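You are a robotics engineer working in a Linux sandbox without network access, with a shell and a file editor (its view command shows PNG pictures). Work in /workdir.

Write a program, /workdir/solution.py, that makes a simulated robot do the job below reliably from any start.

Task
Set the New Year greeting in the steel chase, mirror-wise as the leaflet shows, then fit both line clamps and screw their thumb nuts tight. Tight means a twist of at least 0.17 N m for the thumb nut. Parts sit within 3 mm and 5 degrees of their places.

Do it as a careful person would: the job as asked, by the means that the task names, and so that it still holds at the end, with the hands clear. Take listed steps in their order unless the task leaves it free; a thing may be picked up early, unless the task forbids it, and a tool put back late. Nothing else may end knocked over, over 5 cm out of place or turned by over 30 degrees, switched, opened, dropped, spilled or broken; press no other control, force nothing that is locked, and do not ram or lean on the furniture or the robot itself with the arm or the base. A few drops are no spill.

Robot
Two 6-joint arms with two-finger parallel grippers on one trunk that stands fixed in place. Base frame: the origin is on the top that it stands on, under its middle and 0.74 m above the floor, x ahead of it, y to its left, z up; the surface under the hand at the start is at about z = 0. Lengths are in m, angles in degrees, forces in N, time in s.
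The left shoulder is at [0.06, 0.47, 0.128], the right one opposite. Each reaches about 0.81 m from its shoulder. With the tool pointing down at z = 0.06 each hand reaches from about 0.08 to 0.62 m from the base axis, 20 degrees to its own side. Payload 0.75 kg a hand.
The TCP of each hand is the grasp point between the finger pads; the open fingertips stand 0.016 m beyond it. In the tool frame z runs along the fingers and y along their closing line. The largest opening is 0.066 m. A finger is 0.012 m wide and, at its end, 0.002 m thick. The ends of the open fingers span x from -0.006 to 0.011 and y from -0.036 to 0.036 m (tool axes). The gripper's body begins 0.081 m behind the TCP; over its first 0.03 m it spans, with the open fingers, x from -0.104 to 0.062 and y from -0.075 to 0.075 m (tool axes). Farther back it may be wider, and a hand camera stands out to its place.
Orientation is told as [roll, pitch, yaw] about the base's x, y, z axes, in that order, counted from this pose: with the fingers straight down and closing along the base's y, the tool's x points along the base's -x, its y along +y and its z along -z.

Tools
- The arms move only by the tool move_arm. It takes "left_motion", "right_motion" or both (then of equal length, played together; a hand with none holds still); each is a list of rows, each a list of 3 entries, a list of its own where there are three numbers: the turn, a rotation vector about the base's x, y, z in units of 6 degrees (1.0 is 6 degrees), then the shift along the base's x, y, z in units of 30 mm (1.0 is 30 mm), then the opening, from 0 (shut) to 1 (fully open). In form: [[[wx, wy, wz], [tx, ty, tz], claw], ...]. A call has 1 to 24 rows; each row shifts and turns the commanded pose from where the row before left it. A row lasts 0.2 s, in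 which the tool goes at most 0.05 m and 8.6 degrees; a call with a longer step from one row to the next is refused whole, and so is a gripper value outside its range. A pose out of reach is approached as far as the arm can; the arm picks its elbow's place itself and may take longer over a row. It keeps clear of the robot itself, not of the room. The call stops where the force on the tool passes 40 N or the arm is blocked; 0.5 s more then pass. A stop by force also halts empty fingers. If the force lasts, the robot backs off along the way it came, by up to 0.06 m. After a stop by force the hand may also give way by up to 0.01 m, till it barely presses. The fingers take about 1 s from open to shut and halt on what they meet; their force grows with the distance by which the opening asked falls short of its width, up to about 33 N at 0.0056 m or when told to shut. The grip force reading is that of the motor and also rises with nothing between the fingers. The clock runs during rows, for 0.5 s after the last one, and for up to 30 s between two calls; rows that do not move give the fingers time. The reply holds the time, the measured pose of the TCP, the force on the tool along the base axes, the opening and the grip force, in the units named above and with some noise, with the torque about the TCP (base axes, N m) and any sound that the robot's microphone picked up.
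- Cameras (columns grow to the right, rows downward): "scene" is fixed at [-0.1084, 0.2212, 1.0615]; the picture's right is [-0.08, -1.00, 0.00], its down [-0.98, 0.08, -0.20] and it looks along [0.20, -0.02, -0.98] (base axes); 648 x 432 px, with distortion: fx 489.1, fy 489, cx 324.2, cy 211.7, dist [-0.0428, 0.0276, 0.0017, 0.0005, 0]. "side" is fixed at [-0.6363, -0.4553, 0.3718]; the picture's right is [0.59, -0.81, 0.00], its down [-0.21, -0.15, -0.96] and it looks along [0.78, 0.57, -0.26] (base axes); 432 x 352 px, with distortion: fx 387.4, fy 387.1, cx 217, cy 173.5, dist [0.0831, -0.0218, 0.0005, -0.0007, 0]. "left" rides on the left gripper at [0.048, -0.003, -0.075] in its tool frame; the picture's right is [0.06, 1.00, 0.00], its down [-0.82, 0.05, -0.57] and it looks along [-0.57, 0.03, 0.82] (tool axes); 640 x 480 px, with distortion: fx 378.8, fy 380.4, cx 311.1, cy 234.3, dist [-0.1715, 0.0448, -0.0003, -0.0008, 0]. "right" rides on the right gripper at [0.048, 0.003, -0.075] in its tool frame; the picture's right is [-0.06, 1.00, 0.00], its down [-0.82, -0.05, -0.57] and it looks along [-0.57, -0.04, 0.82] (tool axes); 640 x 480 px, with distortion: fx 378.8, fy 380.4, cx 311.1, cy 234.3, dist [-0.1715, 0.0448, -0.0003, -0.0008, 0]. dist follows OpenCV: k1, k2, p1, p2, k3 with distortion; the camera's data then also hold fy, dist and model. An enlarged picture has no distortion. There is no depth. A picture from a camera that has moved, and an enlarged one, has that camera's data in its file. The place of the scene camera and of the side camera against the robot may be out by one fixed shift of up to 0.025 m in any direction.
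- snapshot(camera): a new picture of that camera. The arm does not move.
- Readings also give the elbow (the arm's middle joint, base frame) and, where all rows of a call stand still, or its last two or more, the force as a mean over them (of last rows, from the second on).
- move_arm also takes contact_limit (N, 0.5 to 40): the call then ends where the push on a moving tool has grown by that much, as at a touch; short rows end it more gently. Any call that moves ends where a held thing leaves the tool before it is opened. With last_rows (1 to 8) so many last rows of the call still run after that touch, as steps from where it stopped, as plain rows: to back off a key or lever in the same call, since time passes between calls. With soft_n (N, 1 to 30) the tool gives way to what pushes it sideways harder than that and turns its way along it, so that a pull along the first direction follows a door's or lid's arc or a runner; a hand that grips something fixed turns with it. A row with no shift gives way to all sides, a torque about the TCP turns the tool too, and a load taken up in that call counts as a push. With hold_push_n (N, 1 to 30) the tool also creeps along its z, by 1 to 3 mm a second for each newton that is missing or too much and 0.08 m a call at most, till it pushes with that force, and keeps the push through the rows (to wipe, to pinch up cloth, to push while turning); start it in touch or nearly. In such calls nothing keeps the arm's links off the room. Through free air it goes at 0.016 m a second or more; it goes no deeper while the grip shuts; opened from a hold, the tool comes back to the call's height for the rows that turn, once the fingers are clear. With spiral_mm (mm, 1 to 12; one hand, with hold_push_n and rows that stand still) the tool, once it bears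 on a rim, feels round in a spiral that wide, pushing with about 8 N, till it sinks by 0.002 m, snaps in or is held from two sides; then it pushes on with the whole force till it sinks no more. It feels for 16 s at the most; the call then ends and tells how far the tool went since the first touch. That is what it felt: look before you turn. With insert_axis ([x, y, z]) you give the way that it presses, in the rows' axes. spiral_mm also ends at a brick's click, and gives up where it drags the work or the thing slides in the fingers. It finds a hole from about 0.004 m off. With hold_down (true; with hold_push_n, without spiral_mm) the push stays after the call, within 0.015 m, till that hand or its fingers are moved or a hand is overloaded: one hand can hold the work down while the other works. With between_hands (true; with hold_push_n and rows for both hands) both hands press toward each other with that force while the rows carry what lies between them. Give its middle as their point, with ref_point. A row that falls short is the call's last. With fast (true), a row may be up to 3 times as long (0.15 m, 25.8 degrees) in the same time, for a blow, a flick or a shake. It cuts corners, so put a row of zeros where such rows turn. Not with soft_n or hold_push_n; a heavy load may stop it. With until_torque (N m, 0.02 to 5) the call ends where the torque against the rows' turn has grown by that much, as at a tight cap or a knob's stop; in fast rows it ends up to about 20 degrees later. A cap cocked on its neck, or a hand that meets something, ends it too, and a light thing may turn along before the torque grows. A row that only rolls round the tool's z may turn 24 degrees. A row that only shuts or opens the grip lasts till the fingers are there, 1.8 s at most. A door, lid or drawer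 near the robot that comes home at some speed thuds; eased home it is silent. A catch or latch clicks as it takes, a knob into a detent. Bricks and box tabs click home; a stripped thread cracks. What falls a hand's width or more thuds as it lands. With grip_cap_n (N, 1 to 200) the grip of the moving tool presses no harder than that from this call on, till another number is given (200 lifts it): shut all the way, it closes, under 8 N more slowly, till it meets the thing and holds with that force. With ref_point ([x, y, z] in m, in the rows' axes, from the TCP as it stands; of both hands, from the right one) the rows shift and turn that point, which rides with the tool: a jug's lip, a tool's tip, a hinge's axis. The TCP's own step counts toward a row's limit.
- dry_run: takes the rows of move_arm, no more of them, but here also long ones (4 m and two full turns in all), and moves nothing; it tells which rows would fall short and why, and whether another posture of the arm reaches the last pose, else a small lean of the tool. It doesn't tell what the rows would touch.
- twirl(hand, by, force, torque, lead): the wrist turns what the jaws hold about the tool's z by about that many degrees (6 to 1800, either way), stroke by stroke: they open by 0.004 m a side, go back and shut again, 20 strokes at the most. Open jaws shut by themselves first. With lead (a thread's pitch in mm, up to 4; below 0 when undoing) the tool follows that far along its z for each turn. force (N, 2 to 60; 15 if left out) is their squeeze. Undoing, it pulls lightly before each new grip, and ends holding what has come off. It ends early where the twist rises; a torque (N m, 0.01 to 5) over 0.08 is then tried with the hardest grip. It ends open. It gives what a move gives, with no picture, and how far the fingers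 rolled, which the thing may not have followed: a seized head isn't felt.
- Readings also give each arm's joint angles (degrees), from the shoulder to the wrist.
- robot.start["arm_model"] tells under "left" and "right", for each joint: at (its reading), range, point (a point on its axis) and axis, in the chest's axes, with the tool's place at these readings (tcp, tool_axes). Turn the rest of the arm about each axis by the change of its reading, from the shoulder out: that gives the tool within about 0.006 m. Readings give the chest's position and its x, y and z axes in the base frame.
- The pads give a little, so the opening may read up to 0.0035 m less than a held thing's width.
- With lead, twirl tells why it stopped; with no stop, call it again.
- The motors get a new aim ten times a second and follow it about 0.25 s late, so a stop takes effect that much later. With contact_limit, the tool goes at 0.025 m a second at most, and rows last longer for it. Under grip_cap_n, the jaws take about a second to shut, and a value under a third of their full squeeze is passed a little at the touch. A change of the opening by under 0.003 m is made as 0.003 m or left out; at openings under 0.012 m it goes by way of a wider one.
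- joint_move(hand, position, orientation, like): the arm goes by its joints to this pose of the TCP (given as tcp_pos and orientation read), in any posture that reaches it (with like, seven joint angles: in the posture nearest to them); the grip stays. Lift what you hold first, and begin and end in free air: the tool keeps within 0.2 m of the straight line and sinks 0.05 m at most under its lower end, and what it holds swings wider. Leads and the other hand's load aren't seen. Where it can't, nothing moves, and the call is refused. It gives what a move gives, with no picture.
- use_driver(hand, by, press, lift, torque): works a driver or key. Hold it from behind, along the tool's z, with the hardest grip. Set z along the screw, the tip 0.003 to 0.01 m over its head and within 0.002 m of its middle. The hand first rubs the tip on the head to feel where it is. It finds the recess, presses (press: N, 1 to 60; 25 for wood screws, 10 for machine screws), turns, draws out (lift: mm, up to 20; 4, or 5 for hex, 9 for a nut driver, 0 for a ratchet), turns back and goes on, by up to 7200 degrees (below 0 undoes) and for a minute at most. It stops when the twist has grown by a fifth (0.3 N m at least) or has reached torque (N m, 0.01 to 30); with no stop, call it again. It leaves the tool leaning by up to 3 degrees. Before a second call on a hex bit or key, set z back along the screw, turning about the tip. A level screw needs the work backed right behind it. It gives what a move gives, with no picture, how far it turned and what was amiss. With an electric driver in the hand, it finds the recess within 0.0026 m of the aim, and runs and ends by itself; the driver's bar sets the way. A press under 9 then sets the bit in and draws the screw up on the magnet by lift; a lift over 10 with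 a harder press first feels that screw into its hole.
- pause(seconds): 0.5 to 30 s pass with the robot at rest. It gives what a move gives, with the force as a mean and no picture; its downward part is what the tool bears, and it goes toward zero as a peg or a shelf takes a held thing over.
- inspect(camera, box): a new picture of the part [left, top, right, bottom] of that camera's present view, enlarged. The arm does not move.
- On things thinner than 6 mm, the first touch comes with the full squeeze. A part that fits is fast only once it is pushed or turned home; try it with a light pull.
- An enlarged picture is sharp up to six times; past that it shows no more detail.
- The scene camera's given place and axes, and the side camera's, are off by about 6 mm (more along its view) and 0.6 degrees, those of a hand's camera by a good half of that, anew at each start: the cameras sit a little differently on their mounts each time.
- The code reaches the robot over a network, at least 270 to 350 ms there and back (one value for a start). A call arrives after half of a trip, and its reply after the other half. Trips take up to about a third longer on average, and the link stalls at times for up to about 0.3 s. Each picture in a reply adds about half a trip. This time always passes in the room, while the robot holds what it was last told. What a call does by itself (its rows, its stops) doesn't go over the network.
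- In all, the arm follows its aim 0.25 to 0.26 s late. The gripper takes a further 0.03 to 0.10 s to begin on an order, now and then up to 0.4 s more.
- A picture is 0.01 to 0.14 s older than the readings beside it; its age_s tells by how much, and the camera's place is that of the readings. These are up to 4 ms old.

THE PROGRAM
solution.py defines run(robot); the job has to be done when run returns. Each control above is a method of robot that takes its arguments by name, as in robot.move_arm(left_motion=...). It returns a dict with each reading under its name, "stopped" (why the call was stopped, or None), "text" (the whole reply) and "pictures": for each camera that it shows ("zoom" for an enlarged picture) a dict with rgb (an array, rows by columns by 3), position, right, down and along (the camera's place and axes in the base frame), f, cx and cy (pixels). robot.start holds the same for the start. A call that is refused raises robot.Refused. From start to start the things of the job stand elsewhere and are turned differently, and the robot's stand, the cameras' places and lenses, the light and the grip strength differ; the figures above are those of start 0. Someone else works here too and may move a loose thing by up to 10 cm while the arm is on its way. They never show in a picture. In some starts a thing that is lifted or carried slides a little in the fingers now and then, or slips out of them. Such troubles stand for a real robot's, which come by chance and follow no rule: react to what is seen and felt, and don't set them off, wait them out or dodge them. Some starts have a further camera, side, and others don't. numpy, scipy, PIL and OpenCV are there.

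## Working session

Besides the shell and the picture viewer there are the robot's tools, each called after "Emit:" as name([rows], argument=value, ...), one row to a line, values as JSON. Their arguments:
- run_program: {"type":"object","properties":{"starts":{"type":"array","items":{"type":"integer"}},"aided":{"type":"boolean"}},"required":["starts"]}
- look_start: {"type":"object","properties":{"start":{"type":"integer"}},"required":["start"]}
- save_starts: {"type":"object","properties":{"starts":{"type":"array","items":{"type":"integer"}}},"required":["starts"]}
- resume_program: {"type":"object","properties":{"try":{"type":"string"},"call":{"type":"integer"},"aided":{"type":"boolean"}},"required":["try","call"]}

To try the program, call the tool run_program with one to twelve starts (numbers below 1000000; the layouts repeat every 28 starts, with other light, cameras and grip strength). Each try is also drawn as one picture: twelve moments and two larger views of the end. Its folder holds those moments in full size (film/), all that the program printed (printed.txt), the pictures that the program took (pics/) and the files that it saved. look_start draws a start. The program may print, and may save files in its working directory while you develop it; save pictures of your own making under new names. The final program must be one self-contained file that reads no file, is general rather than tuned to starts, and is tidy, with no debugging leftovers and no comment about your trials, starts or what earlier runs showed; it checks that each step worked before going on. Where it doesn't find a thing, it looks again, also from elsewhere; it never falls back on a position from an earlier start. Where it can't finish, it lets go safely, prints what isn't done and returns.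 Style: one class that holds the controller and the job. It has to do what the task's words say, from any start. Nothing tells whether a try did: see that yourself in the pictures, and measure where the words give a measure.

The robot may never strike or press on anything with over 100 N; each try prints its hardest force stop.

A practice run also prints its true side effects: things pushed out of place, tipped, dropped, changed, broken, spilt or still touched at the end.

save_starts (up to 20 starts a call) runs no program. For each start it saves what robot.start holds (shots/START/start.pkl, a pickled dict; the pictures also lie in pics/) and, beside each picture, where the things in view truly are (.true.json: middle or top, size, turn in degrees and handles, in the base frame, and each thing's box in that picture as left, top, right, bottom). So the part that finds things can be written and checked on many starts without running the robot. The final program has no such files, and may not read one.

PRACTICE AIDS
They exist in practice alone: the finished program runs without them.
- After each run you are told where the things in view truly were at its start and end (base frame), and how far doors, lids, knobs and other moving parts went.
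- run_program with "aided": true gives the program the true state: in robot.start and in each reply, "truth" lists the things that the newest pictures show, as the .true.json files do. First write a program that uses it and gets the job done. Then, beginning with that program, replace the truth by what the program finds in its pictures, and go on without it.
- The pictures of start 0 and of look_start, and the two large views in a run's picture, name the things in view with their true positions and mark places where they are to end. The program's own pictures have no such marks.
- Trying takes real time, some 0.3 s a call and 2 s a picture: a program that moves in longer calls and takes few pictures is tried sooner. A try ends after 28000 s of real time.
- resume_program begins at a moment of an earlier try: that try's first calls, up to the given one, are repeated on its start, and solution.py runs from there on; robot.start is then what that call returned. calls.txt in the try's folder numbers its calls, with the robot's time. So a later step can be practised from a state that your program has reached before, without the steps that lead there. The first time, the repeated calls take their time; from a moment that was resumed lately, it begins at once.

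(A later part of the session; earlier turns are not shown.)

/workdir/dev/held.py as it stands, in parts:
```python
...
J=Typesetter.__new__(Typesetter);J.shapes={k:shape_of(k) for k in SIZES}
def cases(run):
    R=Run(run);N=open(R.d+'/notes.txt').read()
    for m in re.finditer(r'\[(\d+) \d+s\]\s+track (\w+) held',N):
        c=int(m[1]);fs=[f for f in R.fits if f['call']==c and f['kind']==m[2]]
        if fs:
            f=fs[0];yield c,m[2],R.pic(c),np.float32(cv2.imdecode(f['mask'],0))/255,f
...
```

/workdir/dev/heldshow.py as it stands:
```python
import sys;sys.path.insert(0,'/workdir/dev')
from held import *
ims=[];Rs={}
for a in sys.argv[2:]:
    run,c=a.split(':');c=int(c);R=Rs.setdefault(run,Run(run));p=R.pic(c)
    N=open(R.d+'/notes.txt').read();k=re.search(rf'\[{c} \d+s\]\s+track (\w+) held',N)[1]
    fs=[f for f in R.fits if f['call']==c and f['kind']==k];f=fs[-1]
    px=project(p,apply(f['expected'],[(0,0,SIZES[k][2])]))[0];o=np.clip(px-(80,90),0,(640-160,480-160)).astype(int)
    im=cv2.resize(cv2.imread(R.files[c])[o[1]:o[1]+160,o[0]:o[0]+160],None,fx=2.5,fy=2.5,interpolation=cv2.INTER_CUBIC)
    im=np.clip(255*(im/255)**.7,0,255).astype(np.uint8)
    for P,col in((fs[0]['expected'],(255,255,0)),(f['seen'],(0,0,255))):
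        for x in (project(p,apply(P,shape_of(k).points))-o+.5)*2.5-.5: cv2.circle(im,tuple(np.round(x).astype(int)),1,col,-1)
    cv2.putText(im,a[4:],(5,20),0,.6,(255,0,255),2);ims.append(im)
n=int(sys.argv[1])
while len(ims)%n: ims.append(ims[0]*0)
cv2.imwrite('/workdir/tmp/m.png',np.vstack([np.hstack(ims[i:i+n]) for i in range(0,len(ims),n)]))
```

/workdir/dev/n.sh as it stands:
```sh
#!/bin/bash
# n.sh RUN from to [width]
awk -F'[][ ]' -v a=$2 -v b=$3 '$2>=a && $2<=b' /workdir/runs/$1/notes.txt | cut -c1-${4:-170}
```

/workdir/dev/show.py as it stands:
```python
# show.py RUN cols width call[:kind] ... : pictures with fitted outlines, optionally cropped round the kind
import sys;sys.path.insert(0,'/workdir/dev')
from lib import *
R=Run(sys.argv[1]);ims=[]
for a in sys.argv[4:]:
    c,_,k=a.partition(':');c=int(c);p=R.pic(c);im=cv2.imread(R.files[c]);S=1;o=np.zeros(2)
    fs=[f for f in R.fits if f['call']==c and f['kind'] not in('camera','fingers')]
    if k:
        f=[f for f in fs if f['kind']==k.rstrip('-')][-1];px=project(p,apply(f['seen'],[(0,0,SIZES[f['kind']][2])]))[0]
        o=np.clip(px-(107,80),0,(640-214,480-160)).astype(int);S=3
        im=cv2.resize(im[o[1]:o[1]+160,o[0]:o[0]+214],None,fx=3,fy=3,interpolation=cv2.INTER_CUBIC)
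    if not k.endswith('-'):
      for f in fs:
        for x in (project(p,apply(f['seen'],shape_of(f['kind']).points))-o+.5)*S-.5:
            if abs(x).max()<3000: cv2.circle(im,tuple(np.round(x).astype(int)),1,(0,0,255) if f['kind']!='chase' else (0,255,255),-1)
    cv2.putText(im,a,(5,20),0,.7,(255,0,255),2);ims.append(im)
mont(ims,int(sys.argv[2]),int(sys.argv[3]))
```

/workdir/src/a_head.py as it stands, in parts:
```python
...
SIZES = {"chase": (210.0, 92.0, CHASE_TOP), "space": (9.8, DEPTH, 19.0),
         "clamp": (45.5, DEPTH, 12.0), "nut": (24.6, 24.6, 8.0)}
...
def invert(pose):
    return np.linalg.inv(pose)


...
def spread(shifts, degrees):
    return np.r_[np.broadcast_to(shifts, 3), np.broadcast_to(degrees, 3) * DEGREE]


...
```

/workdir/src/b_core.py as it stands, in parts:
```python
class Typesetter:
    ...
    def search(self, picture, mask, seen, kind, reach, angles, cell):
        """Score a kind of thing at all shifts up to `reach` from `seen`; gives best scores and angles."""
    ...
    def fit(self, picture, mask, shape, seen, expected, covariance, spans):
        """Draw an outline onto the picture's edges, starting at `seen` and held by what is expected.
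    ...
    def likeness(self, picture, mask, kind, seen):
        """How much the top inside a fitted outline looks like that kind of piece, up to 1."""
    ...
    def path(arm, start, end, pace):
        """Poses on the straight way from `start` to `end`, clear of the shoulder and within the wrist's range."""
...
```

```bash
cd /workdir; cat dev/tail2.py
```

```text
# ======================= dev only
import pickle, json, time, traceback, glob, os
np.set_printoptions(precision=1, suppress=True, linewidth=200)
RESUME=None
LIMIT=10
NOTES=[];SPY=None;FITS=[];SETBACKS=[];SAVES={};DEPTHS=[0]
def note(*a):
    NOTES.append(f'[{SPY.n} {SPY.t:.0f}s] '+' '.join(str(x) for x in a))
def six(T):
    v=pose_step(T); v[3:]/=DEGREE; return v
class Spy:
    def __init__(s, robot):
        s.r=robot; s.start=robot.start; s.Refused=robot.Refused; s.log={}; s.t=0; s.n=RESUME[1] if RESUME else 0; s.last=s.start; s.truth=s.start.get('truth'); s.pics=[]; s.truths={}
    def __getattr__(s, name):
        def call(**kw):
            s.n+=1
            try: r=getattr(s.r,name)(**kw)
            except s.Refused as e:
                s.log[s.n]=(name,kw,e.args); note('REFUSED',name,e); raise
            s.t=r.get('time_s',s.t)
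            if 'left_opening' in r: s.last=r
            if name=='snapshot': s.pics.append(s.n); s.truth=r.get('truth'); s.truths[s.n]=s.truth
            s.log[s.n]=(name,kw,{k:v for k,v in r.items() if k not in('pictures','truth','text')})
            if r.get('stopped'): note('STOP',r['stopped'][:90])
            odd=[l[:200] for l in r.get('text','').split('\n') if not l.startswith(('left_','right_','chest','time_s','taken','stopped','every row')) and 'joints allow' not in l and l]
            if odd: note('TEXT',[o[:110] for o in odd])
            return r
        return call
NAMES={'blank':'space','h':'H','a':'A','p':'P','y':'Y','star':'star','two':'2','nought':'0','seven':'7','line':'clamp','steel':'chase'}
def truth_list(T):
    out=[]
    for t in T or []:
        w=t['name'].split();k=NAMES.get(w[0]) or NAMES.get(w[1],t['name'])
        out.append((k,shift(*np.array(t['centre'])*1e3)@turn('z',t['yaw']),t.get('tilt',0)))
    return out
def near_truth(p):
    T=[(distances(q[:3,3],p[:2]),k,q[:3,3],t) for k,q,t in truth_list(SPY.truth) if k!='chase']
    return 'true {1} {2} tilt {3}'.format(*min(T,key=lambda x:x[0])) if T else ''
class Dev(Typesetter):
    class Setback(Exception):
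        def __init__(s,*a):
            super().__init__(*a); note('SETBACK',*a); SETBACKS.append(f'{SPY.n}:{str(a[0])[:50]}')
    class Blocked(Setback): pass
    def fit(self, picture, mask, shape, seen, expected, covariance, spans):
        f=super().fit(picture, mask, shape, seen, expected, covariance, spans)
        kind=[k for k,v in self.shapes.items() if v is shape]
        self.lastfit=f;self.lastlike=1
        if spans[0]!=4: FITS.append(dict(call=getattr(picture,'call',0),kind=kind[0] if kind else 'fingers',start=seen,expected=expected,cov=covariance,seen=f.seen,share=f.share,shown=f.shown,surprise=f.surprise,spans=spans,op=picture.arm.opening if picture.arm else 0,mask=cv2.imencode('.png',(mask*255).astype(np.uint8))[1]))
        return f
    def likeness(self,*a):
        self.lastlike=super().likeness(*a); return self.lastlike
    def look(self, arm):
        p=super().look(arm); p.call=SPY.n; FITS.append(dict(call=p.call,kind='camera',arm=arm.name,tool=self.tool(arm),seat=arm.seat.value,op=arm.opening,chase=self.where(self.chase))); return p
    def track(self, picture, thing, *a, **k):
        g=super().track(picture, thing, *a, **k); f=self.lastfit
        note('   track',thing.kind,'held' if thing.carrier is picture.arm else '','OK' if g else 'FAIL',f'sh {f.share:.2f} vis {f.shown:.2f} like {self.lastlike:.2f} surp {f.surprise:.1f}',f.step/spread(1,1))
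        return g
    def track_fingers(self,p):
        g=super().track_fingers(p); note('   fingers',g,p.arm.seat.value[:3,3]); return g
    def spot(self,p,c,r,*a):
        f=super().spot(p,c,r,*a)
        if f or not a: note('   spot',np.array(c[:2]),r,' '.join(f'{x.kind}:{x.merit:.2f}@{x.pose[0,3]:.0f},{x.pose[1,3]:.0f},{x.pose[2,3]:.0f}/{bearing(x.pose[:3,0]):.0f}' for x in f))
        return f
    def best(self,options):
        o=super().best(options)
        if not o: note(' NO PLAN')
        elif hasattr(o,'thing'): note(' plan',o.arm.name,o.thing.kind,f'cost {o.cost:.1f} head {bearing(-o.grasp[:3,0]):.0f} tilt {np.degrees(np.arcsin(o.grasp[2,0])):.0f}',o.poses[0][:2,3],*(('->',o.target[:3,3],'J',*[np.degrees(self.joints_for(o.arm,p))[3:].round() for p in o.poses]) if o.thing.kind=='lump' else ()))
        return o
    def size_up(self,kind,place,*a):
        l=super().size_up(kind,place,*a);note(' LUMP',kind,place[:2],*((six(self.where(l))[[0,1,2,5]],l.size[:2]) if l else ('none',)),near_truth(place));return l
    def pattern(self,l,side):
        b=super().pattern(l,side);note('  black',side,round(b,2));return b
    def state(self,tag,arm):
        th=self.held(arm);r=SPY.last;C=self.where(self.chase)
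        note('  '+tag,six(self.in_chase(th)) if th else '','err',C[:3,:3].T@(self.tool(arm)-arm.goal)[:3,3],'F',C[:3,:3].T@r[arm.name+'_ft_force'],'op',round(arm.opening,1))
    def pick(self,arm,thing,grasp):
        super().pick(arm,thing,grasp); note('  picked',(thing.pose.value-invert(grasp))[:3,3],'op',round(arm.opening,1),'N',SPY.last[arm.name+'_grip_force'])
    def arrive(self,arm,goal,*a):
        n=SPY.n
        try: super().arrive(arm,goal,*a)
        finally: note('  arrive',(invert(goal)@self.tool(arm))[:3,3],'calls',SPY.n-n)
    def approach(self,arm,*a):
        super().approach(arm,*a); self.state('above',arm)
    def thread(self,arm,*a):
        n=SPY.n
        try: super().thread(arm,*a)
        finally: self.state(f'sunk/{SPY.n-n}',arm)
    def release(self,arm,*a):
        self.state('release',arm); super().release(arm,*a)
    def check(self,arm,step):
        try: super().check(arm,step)
        finally:
            if step.thing: note('  PLACED',step.kind,six(invert(step.place)@self.in_chase(step.thing)),'chase',six(self.where(self.chase))[[0,1,5]])
    def roll(self,arm,deg):
        r=super().roll(arm,deg); note('  roll',r,'j',np.degrees(arm.joints[5]).round(),'T',round(-np.dot(SPY.last[arm.name+'_ft_torque'],arm.reading[:3,2]),2),'op',round(arm.opening,1)); return r
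    def free_arc(self,arm,nut):
        n=len(NOTES);r=super().free_arc(arm,nut);del NOTES[n:];note('  ARC',arm.name,r);return r
    def take_nut(self,arm,nut,*a):
        super().take_nut(arm,nut,*a); note('  NUT',self.in_chase(nut)[:3,3].round(1),'chase',six(self.where(self.chase))[[0,1,5]])
    def wring(self,arm,*a):
        n=SPY.n;r=super().wring(arm,*a)
        note('  WRING',round(r,2),' '.join(f"{-np.dot(SPY.log[k][2][arm.name+'_ft_torque'],arm.reading[:3,2]):.2f}/{SPY.log[k][2][arm.name+'_opening']*1e3:.1f}" for k in range(n+1,SPY.n+1))); return r
    def save(self):
        SAVES[SPY.n]=pickle.dumps({k:v for k,v in vars(self).items() if k not in('robot','shapes','lastfit','prepare','done')})
    @property
    def done(self): return next((i for i,s in enumerate(self.steps) if not s.done),99)
    def carry_out(self):
        if len(SETBACKS)>LIMIT: raise RuntimeError('too many setbacks')
        self.save(); note('STEP',self.done,self.pending()[0].kind); super().carry_out()
    def review(self,step):
        note(' REVIEW',step.kind); super().review(step)
    def screw_nut(self,step):
        self.save(); super().screw_nut(step)
def run(robot):
    global SPY
    SPY=Spy(robot); job=None; t0=time.process_time()
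    try:
        if RESUME:
            job=Dev.__new__(Dev); vars(job).update(pickle.loads(pickle.load(open(f'/workdir/runs/{RESUME[0]}/log.pkl','rb'))['saves'][RESUME[1]]))
            job.robot=SPY; job.shapes={k:shape_of(k) for k in SIZES}; job.prepare=lambda:None
            for a in job.arms:
                if not hasattr(a,'mount'):
                    a.lag=np.zeros(6)
                    a.mount=invert(a.reading)@job.as_picture(SPY.snapshot(camera=a.name)['pictures'][a.name]).place
        else: job=Dev(SPY)
        job.run()
    except Exception:
        note(traceback.format_exc()); print(traceback.format_exc()[-300:])
    SPY.snapshot(camera='scene')
    T=truth_list(SPY.truth);C=[p for k,p,_ in T if k=='chase']
    if C and job:
        C=C[0].copy();C[2,3]=0;worst=[]
        for s in job.steps[:-2]:
            E=[(np.linalg.norm((d:=invert(s.place@shift(z=SIZES[s.kind][2]/2))@invert(C)@p)[:3,3]),abs(wrap(bearing(d[:3,0]))),t) for k,p,t in T if k==s.kind]
            e=min(E) if E else (99,0,0); worst.append(e)
        note('TRUTH',' '.join(f'{s.kind}:{e[0]:.1f}/{e[1]:.0f}/{e[2]}' for s,e in zip(job.steps,worst)))
        print('worst',np.max(worst,0))
    open('notes.txt','w').write('\n'.join(NOTES)+'\n'); pickle.dump(dict(log=SPY.log,fits=FITS,pics=SPY.pics,saves=SAVES,truths=SPY.truths),open('log.pkl','wb'))
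    print('cpu',round(time.process_time()-t0),'setbacks',SETBACKS[:12])
```

```bash
cd /workdir; python dev/show.py 034_start1006 2 640 497:chase 500:chase; grep -h "track chase  FAIL" runs/03[34]_*/notes.txt | wc -l; grep "track chase  FAIL" runs/03[34]_*/notes.txt | cut -c1-130 | head -40
```

```text
2
runs/034_start1006/notes.txt:[500 685s]    track chase  FAIL sh 0.57 vis 0.14 like 1.00 surp 0.4 [ 0.1  0.2  0.1 -0.  -0.   0. ]
runs/034_start1006/notes.txt:[500 685s]    track chase  FAIL sh 0.32 vis 0.15 like 1.00 surp 0.3 [-4.3  0.3  0.1 -0.   0.   0.2]
```

View /workdir/tmp/m.png

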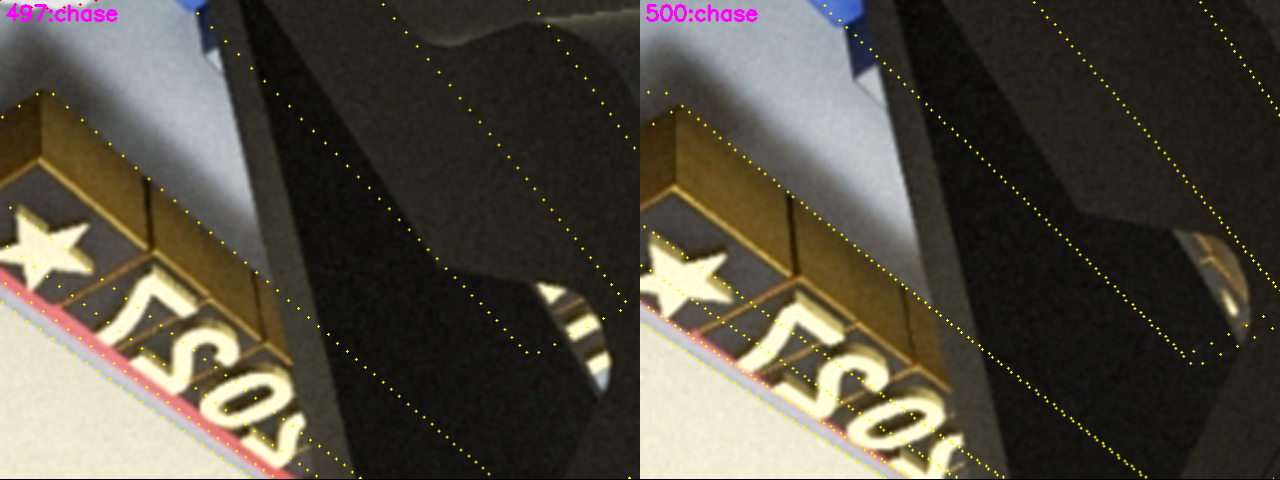

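```bash
cd /workdir; grep -h "track chase  OK" runs/029_*/notes.txt runs/03[34]_*/notes.txt | awk '{for(i=1;i<=NF;i++) if($i=="sh") print $(i+1)}' | sort -n | awk '{a[NR]=$1} END{print NR; for(i=1;i<=30;i++) printf a[i]" "; print ""; print a[int(NR*.05)], a[int(NR*.5)]}'
grep -h "track .* FAIL" runs/029_*/notes.txt runs/03[34]_*/notes.txt | awk '{print $4,$5,$6}' | sort | uniq -c | sort -rn | head; dev/n.sh 034_start1009 395 480 175 | grep -v "track chase  OK" | head -70
```

```text
2388
0.63 0.65 0.65 0.66 0.66 0.67 0.67 0.68 0.68 0.68 0.68 0.68 0.68 0.68 0.68 0.69 0.69 0.69 0.69 0.69 0.70 0.70 0.70 0.70 0.71 0.71 0.71 0.71 0.71 0.72 
0.79 0.97
     20 space held FAIL
      4 P held FAIL
      3 A FAIL sh
      2 space FAIL sh
      2 nut FAIL sh
      2 chase FAIL sh
      2 P FAIL sh
      1 Y FAIL sh
      1 2 held FAIL
[396 548s]    track clamp held OK sh 0.81 vis 0.67 like 0.99 surp 0.7 [-0.1  0.1  0.1 -0.1  0.9 -0.1]
[398 550s]    track clamp held OK sh 0.87 vis 0.67 like 1.00 surp 0.2 [-0.   0.   0.1 -0.  -0.  -0. ]
[399 552s]   above [-73.8  20.8  33.6  -3.3   0.3 179.9] err [-0.1 -0.1  0.1] F [0.1 1.  2.8] op 17.6
[400 554s]   sunk/1 [ -74.    20.7   22.8    3.4   -0.2 -179.9] err [-0.2 -0.2 -0.7] F [1.8 2.3 3.5] op 17.6
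[402 559s]   release [ -73.6   21.6   11.4    0.5    0.4 -179.8] err [-0.1  0.4  2.8] F [ -8.  -11.1   3.1] op 17.5
[405 561s]    track clamp  OK sh 0.91 vis 0.89 like 0.99 surp 0.9 [-0.7 -0.3  1.6 -0.  -0.1  0. ]
[405 561s]   PLACED clamp [-0.2 -0.2  0.1 -0.  -0.1  0. ] chase [ 219.7   -6.7 -118.6]
[405 561s] STEP 14 clamp
[409 568s]  plan right clamp cost 0.2 head 180 tilt 0 [ 261.2 -211.6]
[412 573s]    spot [ 261.  -209.1] 16 clamp:0.93@262,-210,7/-85
[412 573s]    track clamp  OK sh 1.00 vis 1.00 like 1.00 surp 0.6 [ 0.3 -0.   0.6  0.  -0.1  0. ]
[414 576s]    track clamp  OK sh 1.00 vis 1.00 like 1.00 surp 1.0 [ 0.4  0.   0.7  0.  -0.2 -0.1]
[415 578s]   arrive [ 0.4 -0.1  0.4] calls 1
[416 578s]    track clamp  OK sh 1.00 vis 1.00 like 1.00 surp 0.6 [ 0.2  0.   0.4 -0.  -0.1  0. ]
[417 580s]   picked [-0.5  0.  -0.8] op 17.6 N 21.2
[421 585s]    track clamp held OK sh 0.86 vis 0.67 like 1.00 surp 0.9 [ 0.8 -0.   1.3 -0.   0.2 -0.2]
[423 587s]    track clamp held OK sh 0.89 vis 0.67 like 1.00 surp 0.7 [ 0.6 -0.1  1.  -0.   0.1 -0. ]
[424 589s]   above [ 74.1 -20.8  32.8   0.2   2.1   0.2] err [ 0.3  0.1 -0.7] F [ 0.6 -0.2  2.4] op 17.6
[426 601s] STOP stopped in row 2 (right hand): it sank and bears again, or is held from two sides; the com
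[426 601s] TEXT ['the right tool went since the first touch: [-0.0011, -0.0015, -0.0059]']
[426 601s]   sunk/2 [ 74.8 -21.1  23.6  -0.1   2.3  -0.3] err [0. 0. 0.] F [1.7 0.8 3.8] op 17.6
[430 625s] TEXT ['the right tool went since the first touch: [0.0003, 0.0011, -0.0047]']
[432 628s] SETBACK the clamp does not go in
[432 628s]   sunk/4 [ 73.7 -23.5  49.2   0.   -2.6   0.1] err [ 0.1 -1.7 -5.6] F [-12.1  -4.3  -0.9] op 17.6
[432 628s] STEP 14 clamp
[435 630s]    track clamp held OK sh 0.67 vis 0.66 like 1.00 surp 3.2 [ 0.6 -0.1  6.8 -0.   6.3 -0.2]
[437 632s]    track clamp held OK sh 0.87 vis 0.66 like 0.99 surp 2.5 [ 1.4 -0.1  2.2  0.1  2.2  0.2]
[438 634s]   above [ 73.8 -20.1  32.4   0.    2.5   0. ] err [ 0.1  0.9 -1.1] F [11.2  2.5 -1.9] op 17.6
[439 636s]   sunk/1 [ 73.6 -20.8  24.4   0.2   1.9  -0.1] err [-0.2  0.2  0.9] F [-0.4  1.2  3. ] op 17.6
[443 660s] TEXT ['the right tool went since the first touch: [0.0003, -0.001, 0.0]']
[445 662s] SETBACK the clamp does not go in
[445 662s]   sunk/4 [ 74.7 -22.1  67.2  -0.    1.1  -1.3] err [ 0.9 -1.7  7. ] F [12.   2.4 -0.7] op 17.6
[445 662s] STEP 14 clamp
[448 664s]    track clamp held OK sh 0.77 vis 0.66 like 0.99 surp 0.6 [ 0.4 -0.1  0.9 -0.   0.1  0. ]
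[450 666s]    track clamp held OK sh 0.83 vis 0.66 like 0.99 surp 0.6 [ 0.4 -0.   0.8  0.1 -0.1  0. ]
[451 668s]   above [ 73.8 -21.3  33.8   0.1   2.2  -0. ] err [ 0.1 -0.3  0.3] F [-3.1 -1.7  3.2] op 17.6
[452 670s]   sunk/1 [ 73.5 -21.2  23.9   0.1   2.2   0.1] err [-0.3 -0.2  0.4] F [-2.5 -0.6  3.2] op 17.6
[456 694s] TEXT ['the right tool went since the first touch: [0.0001, 0.0011, 0.0001]']
[458 697s] SETBACK the clamp does not go in
[458 697s]   sunk/4 [ 72.1 -20.4  56.5  -1.1  -2.4   0.3] err [-1.   1.4 -4. ] F [-13.   -2.7  -1.5] op 17.6
[458 697s] STEP 14 clamp
[463 704s]   release [158.3 135.    8.8  -0.    0.1  33.3] err [-0.5 -0.1  2.8] F [-4.6 -0.8 18.9] op 17.6
[465 708s]  REVIEW star
[469 711s]    track star  OK sh 0.94 vis 1.00 like 0.99 surp 2.6 [ 5.1 -0.1 -0.1  0.1  0.1 -0.6]
[469 711s] SETBACK the star does not sit in its place
[469 711s]   PLACED star [ 6.4 -0.  -0.1  0.1  0.  -0.5] chase [ 219.9   -6.  -118.7]
[470 713s] STEP 12 star
[471 713s]  plan right star cost 1.0 head 180 tilt 0 [181.6 -32.1]
[474 716s]    spot [180.  -35.2] 16 star:0.64@180,-35,8/-120
[474 716s]    track star  OK sh 0.93 vis 1.00 like 0.93 surp 0.2 [-0.3  0.1 -0.4  0.  -0.   0.2]
[476 718s]    track star  OK sh 0.90 vis 1.00 like 0.96 surp 1.9 [-0.1  0.4  0.1 -0.  -0.  -0. ]
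[477 720s]   arrive [ 0.5  0.8 -0.3] calls 1
[478 720s]    track star  OK sh 0.91 vis 1.00 like 0.97 surp 1.0 [-0.1 -0.2  0.1  0.  -0.   0. ]
[479 722s]   picked [-0.5  0.  -0.6] op 17.3 N 21.0
```

```bash
cd /workdir; grep -n "STEP 1[23]" runs/034_start1009/notes.txt | head; dev/n.sh 034_start1009 358 395 175 | grep -v "track chase  OK" | head -40; dev/n.sh 034_start1011 222 275 175 | grep -v "track chase  OK" | head -70
```

```text
233:[356 488s] STEP 12 star
251:[380 524s] STEP 13 clamp
315:[470 713s] STEP 12 star
[360 496s]  plan right star cost 0.2 head 180 tilt 0 [ 163.8 -239.1]
[363 501s]    spot [ 164.1 -242.6] 16 star:0.74@164,-242,7/-85
[363 501s]    track star  OK sh 0.96 vis 1.00 like 0.96 surp 0.4 [-0.3  0.  -0.8  0.  -0.   0.1]
[365 504s]    track star  OK sh 0.97 vis 1.00 like 0.96 surp 1.0 [-0.3  0.3 -0.8 -0.  -0.  -0.1]
[366 506s]   arrive [-0.  -0.2 -1.3] calls 1
[367 506s]    track star  OK sh 0.96 vis 1.00 like 0.98 surp 0.7 [-0.2 -0.1 -0.6  0.  -0.   0.1]
[368 508s]   picked [0.2 0.  0.2] op 17.3 N 21.2
[372 513s]    track star held OK sh 0.95 vis 0.81 like 0.97 surp 0.4 [-0.2  0.1 -0.2 -0.  -0.5  0. ]
[374 515s]    track star held OK sh 0.95 vis 0.84 like 0.97 surp 0.4 [-0.2  0.  -0.5 -0.  -0.3 -0. ]
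[375 516s]   above [ 44.5 -20.9  17.6  -0.1  -0.1  -0.3] err [ 1.1  0.2 -2.4] F [-3.7 -0.4  3.2] op 17.3
[376 518s]   sunk/1 [ 43.5 -20.8  11.9  -0.1  -0.   -0. ] err [0.1 0.2 1.4] F [-2.8 -0.6  3.2] op 17.3
[377 520s]   release [ 38.9 -21.3   7.9   0.1  -0.    0.1] err [ 0.4 -0.4 -0.1] F [11.4  4.2 -1.2] op 17.3
[380 524s]    track star  OK sh 0.93 vis 1.00 like 0.92 surp 0.8 [ 1.   0.1 -0.4  0.1 -0.   0.1]
[380 524s]   PLACED star [ 1.5  0.  -0.   0.1 -0.   0.1] chase [ 219.7   -6.1 -118.4]
[380 524s] STEP 13 clamp
[384 531s]  plan left clamp cost 0.8 head -0 tilt 0 [208.2 245.8]
[387 535s]    spot [204.2 254.4] 16 clamp:0.90@204,255,7/-65
[387 535s]    track clamp  OK sh 0.97 vis 1.00 like 1.00 surp 0.8 [-0.5 -0.   1.4  0.   0.1 -0. ]
[389 538s]    track clamp  OK sh 0.97 vis 1.00 like 1.00 surp 1.3 [-0.  -0.1  0.9  0.   0.1  0. ]
[390 539s]   arrive [-0.1  0.1 -0.4] calls 1
[391 539s]    track clamp  OK sh 0.99 vis 1.00 like 1.00 surp 0.8 [-0.2  0.1  0.3  0.   0.1  0. ]
[392 541s]   picked [-0.2  0.  -0.3] op 17.6 N 20.8
[222 318s]    spot [  99.3 -170.2] 16 space:0.45@101,-170,7/113
[222 318s]    track space  OK sh 0.94 vis 1.00 like 1.00 surp 1.0 [ 1.9 -0.4  2.9  0.  -0.1 -0. ]
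[224 321s]    track space  OK sh 1.00 vis 1.00 like 1.00 surp 0.7 [ 0.5  0.   0.9 -0.  -0.  -0.1]
[225 323s]   arrive [ 0.6 -0.2  0.3] calls 1
[226 323s]    track space  OK sh 0.76 vis 1.00 like 1.00 surp 1.0 [ 1.6 -0.2  1.7  0.  -0.1 -0. ]
[227 324s]   picked [-0.8  0.  -1. ] op 16.9 N 33.1
[231 330s]    track space held OK sh 0.54 vis 0.46 like 1.00 surp 0.3 [-0.4  0.   0.1  0.  -0.8  0. ]
[233 332s]    track space held OK sh 0.72 vis 0.59 like 1.00 surp 5.4 [-5.5 -1.9 -3.1  2.   1.7 -0.7]
[234 334s]   above [-49.5  19.2  19.   -0.2   0.    0.2] err [ 0.1 -1.7 -1. ] F [13.1 -4.6 -0.6] op 16.9
[236 353s] TEXT ['the right tool went since the first touch: [-0.0001, -0.0002, -0.0006]']
[238 356s] SETBACK the space does not go in
[238 356s]   sunk/4 [-50.4  19.1  39.7  -0.9  -1.1  -0.8] err [-0.1  0.3 -8.7] F [-13.4   4.5  -0.3] op 16.9
[238 356s] STEP 6 space
[241 358s]    track space held FAIL sh 0.26 vis 0.33 like 1.00 surp 6.5 [ 20.5   0.4  17.9   0.5 -10.6  -0.1]
[243 360s]    track space held OK sh 0.41 vis 0.50 like 1.00 surp 3.7 [-2.5 -0.9  1.2  1.8 -2.4 -0.2]
[244 362s]   above [-50.5  19.9  24.5   0.3   0.3   0.1] err [-0.7 -1.2  4.5] F [-13.7   2.9   1.9] op 16.9
[246 375s] TEXT ['the right tool went since the first touch: [0.0087, -0.0043, -0.0001]']
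[248 378s] SETBACK the space does not go in
[248 378s]   sunk/4 [-51.6  31.7  62.8  -0.2   2.5   0.1] err [-2.1  1.3 11. ] F [-1.1  0.4  4.1] op 16.9
[248 378s] STEP 6 space
[251 380s]    track space held FAIL sh 0.06 vis 0.33 like 1.00 surp 1.0 [0.3 0.1 2.7 0.  0.6 0. ]
[253 383s]    track space held FAIL sh 0.17 vis 0.33 like 1.00 surp 1.6 [ 1.4  0.7  0.1  0.1 -3.  -0. ]
[253 383s] SETBACK the space has shifted in the fingers
[254 385s] STEP 6 space
[259 392s]   release [200.  -63.4  12.8   0.2   0.8  18.3] err [-2.4 -0.6  6.8] F [ 4.3 -1.9 22.7] op 16.9
[261 396s]  REVIEW Y
[268 408s]    track Y  OK sh 0.97 vis 1.00 like 0.98 surp 1.0 [ 1.5 -0.1 -1.   0.   0.1  0.4]
[268 408s]   PLACED Y [ 0.7 -0.1 -0.1  0.1  0.1 -0.6] chase [147.1  36.1 -85.6]
[268 408s] SETBACK the space needs a new grip
[269 410s] STEP 6 space
[273 416s]  plan right space cost 6.2 head 180 tilt -16 [  99.4 -168.9]
```

```bash
cd /workdir; python dev/heldshow.py 3 034_start1011:231 034_start1011:233 034_start1011:241 034_start1011:243 034_start1011:251 034_start1011:253 2>&1 | tail -3
for r in runs/029_* runs/033_* runs/034_*; do awk '/STEP/{s=$4} /PLACED/ && (s==6||s==12){gsub(/[][]/," "); printf "%s:%s ", s, (s==6? -$5:$5)}' $r/notes.txt; done; echo
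```

```text
6:0.4 12:-0.6 6:0.2 12:0.2 6:-0.6 12:-0.2 6:-0.7 12:-0.9 6:0.6 12:-0.6 6:-0.4 12:0.4 6:0.5 12:-0.9 6:-0.3 12:-0. 6:-0.4 12:-0.4 6:0.2 12:0.6 6:-0.4 12:0.4 6:-0.1 12:-0. 6:-0.2 12:-0.8 6:-0.7 12:-0.3 6:-0.8 12:-0.3 6:-0.9 12:0.1 6:0.2 12:-0.7 6:-0.3 12:0. 6:-0.5 12:0.4 6:-0.3 12:-0.6 6:-0.8 12:-0.2 6:-0.2 12:0.4 6:0.3 12:-0. 6:-0.6 12:0.3 6:-0.3 12:0.7 6:-0.7 12:-0.8 6:-0.9 12:-0.3 6:-0.7 12:1.5 12:0.6 6:-0.5 12:-0.7 6:-0.7 6:0.4 12:-1.1 6:-0.9 12:-0. 
```

View /workdir/tmp/m.png

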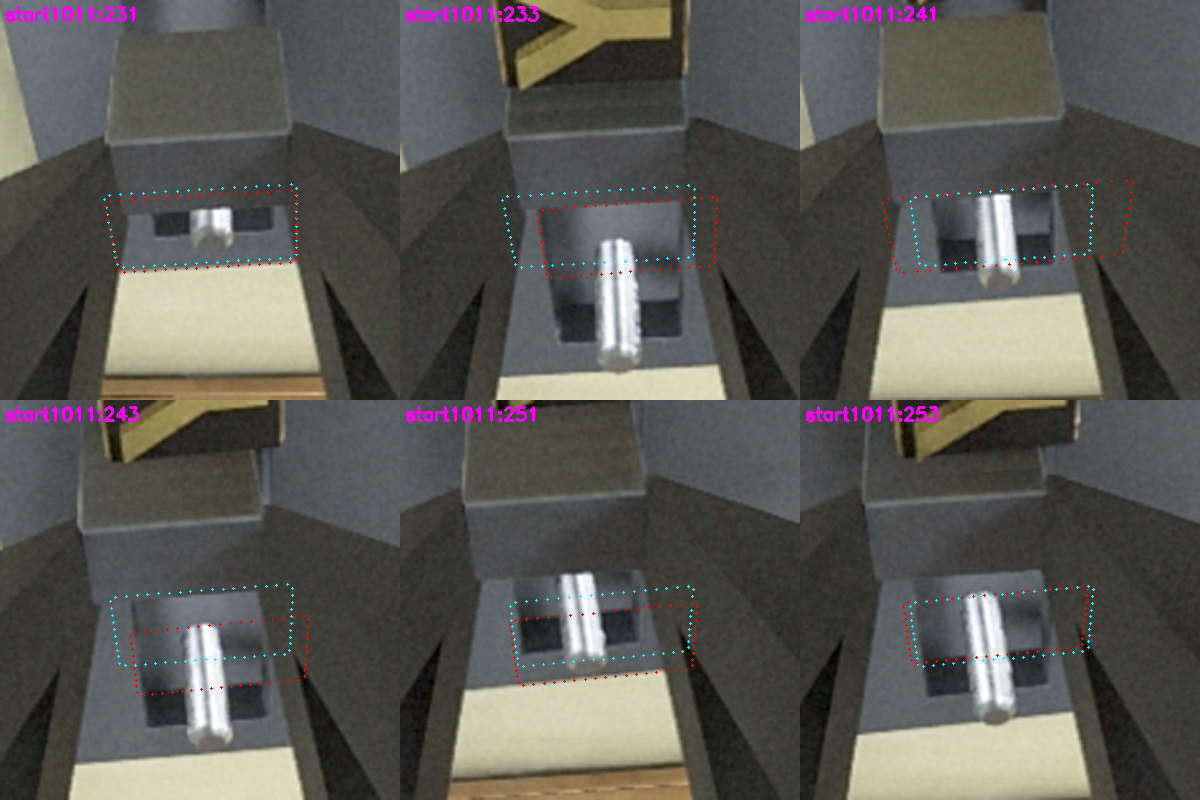

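```bash
cd /workdir; cat dev/lib.py; cat dev/brk2.py; cat dev/heldshow.py; ls dev
```

```text
import sys,pickle,json,glob,os,numpy as np,cv2
exec(open('/workdir/src/a_head.py').read()+open('/workdir/src/b_core.py').read()+open('/workdir/src/c_job.py').read())
np.set_printoptions(precision=2,suppress=True,linewidth=220)
sys.path.insert(0,'/workdir/dev')
from mont import mont
def load_pic(f):
    d=json.load(open(f[:-4]+'.json')); d['rgb']=cv2.imread(f)[...,::-1].copy(); return d
class Run:
    def __init__(s,name):
        s.d='/workdir/runs/'+name; s.L=pickle.load(open(s.d+'/log.pkl','rb')); s.log=s.L['log']; s.fits=s.L['fits']
        if 'pics' in s.L:
            mine=sorted(glob.glob(s.d+'/pics/*.png'),key=lambda f:int(os.path.basename(f).split('_')[0]));s.files=dict(zip(s.L['pics'],mine[len(mine)-len(s.L['pics']):]));return
        mine=sorted(glob.glob(s.d+'/pics/*.png'),key=lambda f:int(os.path.basename(f).split('_')[0]))
        files=(s.L.get('files') or []);n=sum(l[0]=='snapshot' for l in s.log)-len(files);files=files+mine[len(mine)-n:]
        s.files=dict(zip([i+1 for i,l in enumerate(s.log) if l[0] in('snapshot','inspect')],files))
    def pic(s,call): return Typesetter.as_picture(load_pic(s.files[call]))
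    def fit(s,call,kind): return [f for f in s.fits if f['call']==call and f['kind']==kind][-1]
def flat(pic,plane,half,cell):
    im,_=Typesetter.overhead(pic,pic.clear,plane,int(half/cell),cell); return np.clip(im,0,255).astype(np.uint8)[...,::-1].copy()
def six(T):
    v=pose_step(T); v[3:]/=DEGREE; return v
import sys;sys.path.insert(0,'/workdir/dev')
from brk import *
for run in sys.argv[1:]:
    hit=[];miss=[];false=[]
    for c,j,pic,T in views(run):
        C=j.where(j.chase)
        if np.linalg.norm(j.tool(0)[:2,3]-C[:2,3])>150 or pic.arm.opening<60: continue
        S=[np.array(t['centre'])*1e3 for t in T or [] if 'blank' in t['name']]
        S=[s for s in S if (np.abs(apply(invert(C),s)[:2])<(105,46)).all() and distances(s,[j.where(t)[:2,3] for t in j.things if t is not j.chase])>8]
        P=[p for p in j.patches(pic,'space',C[:3,3],110) if (np.abs(apply(invert(C),p.pose[:3,3])[:2])<(115,56)).all()]
        for p in P:
            d=distances(p.pose[:3,3],[s[:2] for s in S]);(hit if d<20 else false).append((c,round(float(d)),*np.round(p.sides,1).tolist()))
        for s in S:
            px=project(pic,apply(invert(j.camera(pic)),s));m=cv2.erode(j.unhidden(pic),np.ones((41,41)),borderValue=0)
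            if sample(m,px[None,None],0)[0,0]>.99 and distances(s,[p.pose[:2,3] for p in P])>20: miss.append(c)
    print(run,'hit',hit,'\n miss',miss,'\n false',false)
import sys;sys.path.insert(0,'/workdir/dev')
from held import *
ims=[];Rs={}
for a in sys.argv[2:]:
    run,c=a.split(':');c=int(c);R=Rs.setdefault(run,Run(run));p=R.pic(c)
    N=open(R.d+'/notes.txt').read();k=re.search(rf'\[{c} \d+s\]\s+track (\w+) held',N)[1]
    fs=[f for f in R.fits if f['call']==c and f['kind']==k];f=fs[-1]
    px=project(p,apply(f['expected'],[(0,0,SIZES[k][2])]))[0];o=np.clip(px-(80,90),0,(640-160,480-160)).astype(int)
    im=cv2.resize(cv2.imread(R.files[c])[o[1]:o[1]+160,o[0]:o[0]+160],None,fx=2.5,fy=2.5,interpolation=cv2.INTER_CUBIC)
    im=np.clip(255*(im/255)**.7,0,255).astype(np.uint8)
    for P,col in((fs[0]['expected'],(255,255,0)),(f['seen'],(0,0,255))):
        for x in (project(p,apply(P,shape_of(k).points))-o+.5)*2.5-.5: cv2.circle(im,tuple(np.round(x).astype(int)),1,col,-1)
    cv2.putText(im,a[4:],(5,20),0,.6,(255,0,255),2);ims.append(im)
n=int(sys.argv[1])
while len(ims)%n: ims.append(ims[0]*0)
cv2.imwrite('/workdir/tmp/m.png',np.vstack([np.hstack(ims[i:i+n]) for i in range(0,len(ims),n)]))
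ba.py
ba2.py
base0.py
blk.py
blob1.py
blob2.py
brk.py
brk2.py
build.sh
coarse.py
creep.py
ed.py
exp1.py
exp10.py
exp11.py
exp12.py
exp13.py
exp14.py
exp15.py
exp2.py
exp3.py
exp4.py
exp5.py
exp6.py
exp7.py
exp8.py
exp9.py
fake.py
fing.py
fing2.py
four.py
geo.py
glyph0.py
glyph1.py
glyph2.py
grey.py
held.py
held2.py
held3.py
heldshow.py
k1.py
k2.py
k3.py
k4.py
lag2.py
lag3.py
lag4.py
lagfit.py
lay.py
lib.py
lump1.py
lump2.py
mont.py
n.sh
notes.sh
plot.py
reach.py
refit.py
sheet.py
show.py
spot1.py
spot2.py
spot3.py
spot4.py
t1.py
tail.py
tail2.py
top.py
trace.py
tray1.py
views.py
wr.py
```

```bash
cd /workdir; cat dev/held.py; echo ------; cat dev/held3.py; echo -----; cat dev/brk.py
```

```text
# offline: fits of held pieces at the expected pose and at the searched pose
import sys;sys.path.insert(0,'/workdir/dev')
from lib import *
import re
J=Typesetter.__new__(Typesetter);J.shapes={k:shape_of(k) for k in SIZES}
def cases(run):
    R=Run(run);N=open(R.d+'/notes.txt').read()
    for m in re.finditer(r'\[(\d+) \d+s\]\s+track (\w+) held',N):
        c=int(m[1]);fs=[f for f in R.fits if f['call']==c and f['kind']==m[2]]
        if fs:
            f=fs[0];yield c,m[2],R.pic(c),np.float32(cv2.imdecode(f['mask'],0))/255,f
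if __name__=='__main__':
    out=[]
    for run in sys.argv[1:]:
        for c,k,p,mask,f in cases(run):
            E=f['expected'];ray=np.r_[invert(E)[:3,3]-(0,0,SIZES[k][2]),0,0,0]*.3/min(SIZES[k][:2])
            P=np.diag(spread((1,.3,.8),(.6,1.5,.5))**2)+np.outer(ray,ray)
            a=J.fit(p,mask,J.shapes[k],E,E,P,(5,3,2,2))
            out.append((run,c,k,a.share,a.shown,J.likeness(p,mask,k,a.seen),a.step/spread(1,1)))
    pickle.dump(out,open('tmp/held.pkl','wb'))
    for k in PIECES:
        s=[o[3] for o in out if o[2]==k]
        if s: print(k,len(s),np.percentile(s,[0,5,10,25,50,90]))
    for o in out:
        if o[3]<.75 and '032_start12' not in o[0]: print(o[0],o[1],o[2],np.array(o[3:6]),o[6].round(1))
------
import pickle,numpy as np
np.set_printoptions(precision=2,suppress=True,linewidth=200)
O=pickle.load(open('tmp/held2.pkl','rb'))
ref={}
def pick(C,a=2,b=.03): return np.argmax(C[:,1]*np.maximum(C[:,3],0)**a-b*C[:,4])
for r,c,k,off,C in O:
    if off==0:
        i=pick(C);ref[r,c]=C[i,5]
        if abs(C[i,5])>1.3 or C[i,1]<.5: print('moved',r,c,k,C[i],'| at exp',C[0,[1,3]])
for a,b in((0,0),(2,0),(2,.03),(2,.06),(4,.03),(4,.06),(6,.03)):
    bad=[(k,r,c) for r,c,k,off,C in O if off and abs(C[pick(C,a,b),5]-ref[r,c])>1]
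    print(a,b,len(bad),[x[0] for x in bad])
-----
import sys;sys.path.insert(0,'/workdir/dev')
from lib import *
def views(run):
    R=Run(run);S=R.L['saves']
    for f in R.fits:
        if f['kind']!='camera': continue
        ks=[k for k in S if k<=f['call']]
        if not ks: continue
        j=Typesetter.__new__(Typesetter);vars(j).update(pickle.loads(S[max(ks)]))
        j.shapes={k:shape_of(k) for k in SIZES};j.tool=lambda a,f=f:f['tool'];j.chase.pose.value=f['chase']
        pic=Typesetter.as_picture(load_pic(R.files[f['call']]),Record(opening=f['op'],seat=Record(value=f['seat'])))
        yield f['call'],j,pic,R.L['truths'][f['call']]
def brk(self,picture):
    chase,cell=self.where(self.chase),.5
    off=picture.clear.copy();self.blank(picture,off,chase@shift(z=CHASE_TOP),(200,87,0))
    mask=self.unhidden(picture,0)*(1-off)
    for line in LINES:
        self.blank(picture,mask,chase@shift(line.way*SLOT_END,line.y,SLOT_FLOOR),(2,21,8))
        self.blank(picture,mask,chase@shift(-line.way*SLOT_BACK,line.y,SLOT_FLOOR),(2,21,8))
        self.blank(picture,mask,chase@shift(-line.way*STUD_X,line.y,SLOT_FLOOR),(8,8,22))
        self.blank(picture,mask,chase@shift(line.way*90,-39.5,CHASE_TOP),(3,8,0))
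    image,clear=self.overhead(picture,mask,invert(self.camera(picture))@chase@shift(z=22),210,cell)
    L=cv2.GaussianBlur(np.log(image+12),(0,0),.5,sigmaY=1.5)
    g=np.abs(L[:,2:]-L[:,:-2]).max(2) if 0 else np.abs((L[:,2:]-L[:,:-2]).mean(2))
    clear=cv2.erode(np.uint8(clear>.99),np.ones((3,5)))[:,1:-1]
    return image[110:310,1:-1],(g*clear)[110:310],clear[110:310]
if __name__=='__main__':
    ims=[]
    for c,j,pic,T in views(sys.argv[1]):
        if np.linalg.norm(j.tool(0)[:2,3]-j.where(j.chase)[:2,3])>130: continue
        im,g,cl=brk(j,pic)
        if cl.mean()<.3: continue
        a=np.clip(im*1.3,0,255).astype(np.uint8)[...,::-1].copy();b=cv2.cvtColor(np.clip(g*1500,0,255).astype(np.uint8),8);b[cl==0]=(80,0,0)
        cv2.putText(a,str(c),(2,14),0,.5,(255,0,255),1);ims.append(np.vstack([a,b]))
        if len(ims)==9: break
    while len(ims)%3: ims.append(ims[0]*0)
    cv2.imwrite('tmp/m.png',np.vstack([np.hstack(ims[i:i+3]) for i in range(0,len(ims),3)]))
```

```bash
cd /workdir; cat > dev/held4.py <<'E'
import sys;sys.path.insert(0,'/workdir/dev')
from held import *
from multiprocessing import Pool
cv2.setNumThreads(1)
def one(run):
    out=[]
    for c,k,p,mask,f in cases(run):
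        E=f['expected'];prior=np.diag(spread((1,.3,1),(.6,1.5,.5))**2);res={}
        for reach in (6,11):
            peaks=J.peaks(*J.search(p,mask,E,k,reach,(-4,0,4),.7),.7,6,1.5);C=[]
            for place in [np.eye(4)]+[q for _,q in peaks]:
                a=J.fit(p,mask,J.shapes[k],E@place,E@place,prior,(4,3,2,2))
                top=invert(E)@a.seen@(0,0,SIZES[k][2],1)
                C.append((a.share,a.shown,max(J.likeness(p,mask,k,a.seen),0),np.linalg.norm(place[:3,3]),top[0],top[1],(a.seen-E)[0,3]))
            res[reach]=np.array(C)
        out.append((run,c,k,res))
    return out
runs=sorted(os.path.basename(r) for n in('029','033','034') for r in glob.glob(f'runs/{n}_*'))
with Pool(2) as P: O=sum(P.map(one,runs),[])
pickle.dump(O,open('tmp/held4.pkl','wb'));print(len(O))
E
time python dev/held4.py
```

```text
1151
real	1m31.806s
user	2m52.431s
sys	0m1.175s
```

```bash
cd /workdir; cat > dev/held5.py <<'E'
import pickle,numpy as np
np.set_printoptions(precision=2,suppress=True,linewidth=200)
O=pickle.load(open('tmp/held4.pkl','rb'))
def pick(C,n=5,side=0,d=100): C=C[:n];return C[np.argmax(C[:,0]*C[:,2]**2-C[:,3]/d-side*np.abs(C[:,6]))]
for r,c,k,res in O:
    a=pick(res[6]);b=pick(res[11],7,.06)
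    if abs(a[4]-b[4])>.8 or abs(b[4])>2 or b[0]<.6: print(r,c,k,'old',a[[0,1,2,4,6]],'new',b[[0,1,2,4,6]])
E
python dev/held5.py
```

```text
029_start11 413 clamp old [0.81 0.67 0.99 0.21 0.03] new [0.86 0.68 0.99 1.08 0.12]
029_start38 192 P old [ 0.65  0.77  0.93 -1.11  0.34] new [ 0.6   0.75  0.93 -1.36 -0.17]
033_start16 121 H old [ 0.58  0.73  0.92 -0.19  0.02] new [ 0.58  0.73  0.92 -0.19  0.02]
033_start22 190 P old [ 0.55  0.77  0.93 -0.22  0.01] new [ 0.55  0.77  0.93 -0.22  0.01]
033_start22 192 P old [0.57 0.77 0.94 0.2  0.02] new [0.57 0.77 0.94 0.2  0.02]
033_start40 157 P old [ 0.59  0.77  0.94 -0.47  0.09] new [ 0.59  0.77  0.94 -0.47  0.09]
034_start1001 237 space old [ 0.58  0.5   1.   -0.1   0.  ] new [ 0.58  0.5   1.   -0.1   0.  ]
034_start1005 186 P old [ 0.59  0.75  0.93 -0.13  0.  ] new [ 0.59  0.75  0.93 -0.13  0.  ]
034_start1009 435 clamp old [ 0.4   0.67  1.   -5.87 -0.77] new [0.34 0.65 1.   0.48 0.23]
034_start1011 231 space old [ 0.58  0.46  1.   -1.1   2.17] new [ 0.54  0.46  1.   -0.43  0.02]
034_start1011 233 space old [ 0.75  0.59  1.   -1.69  3.05] new [0.7  0.43 1.   7.02 0.24]
034_start1011 241 space old [ 0.87  0.43  1.   -0.45  6.26] new [0.64 0.57 1.   0.39 0.08]
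034_start1011 243 space old [ 0.77  0.5   1.   -4.61  5.5 ] new [ 0.9   0.44  1.    8.01 -1.85]
034_start1011 251 space old [ 0.83  0.44  1.   -2.53  5.49] new [ 0.67  0.63  1.   -2.66  0.62]
034_start1011 253 space old [0.76 0.43 1.   0.51 5.37] new [ 0.57  0.61  1.   -0.04  0.32]
```

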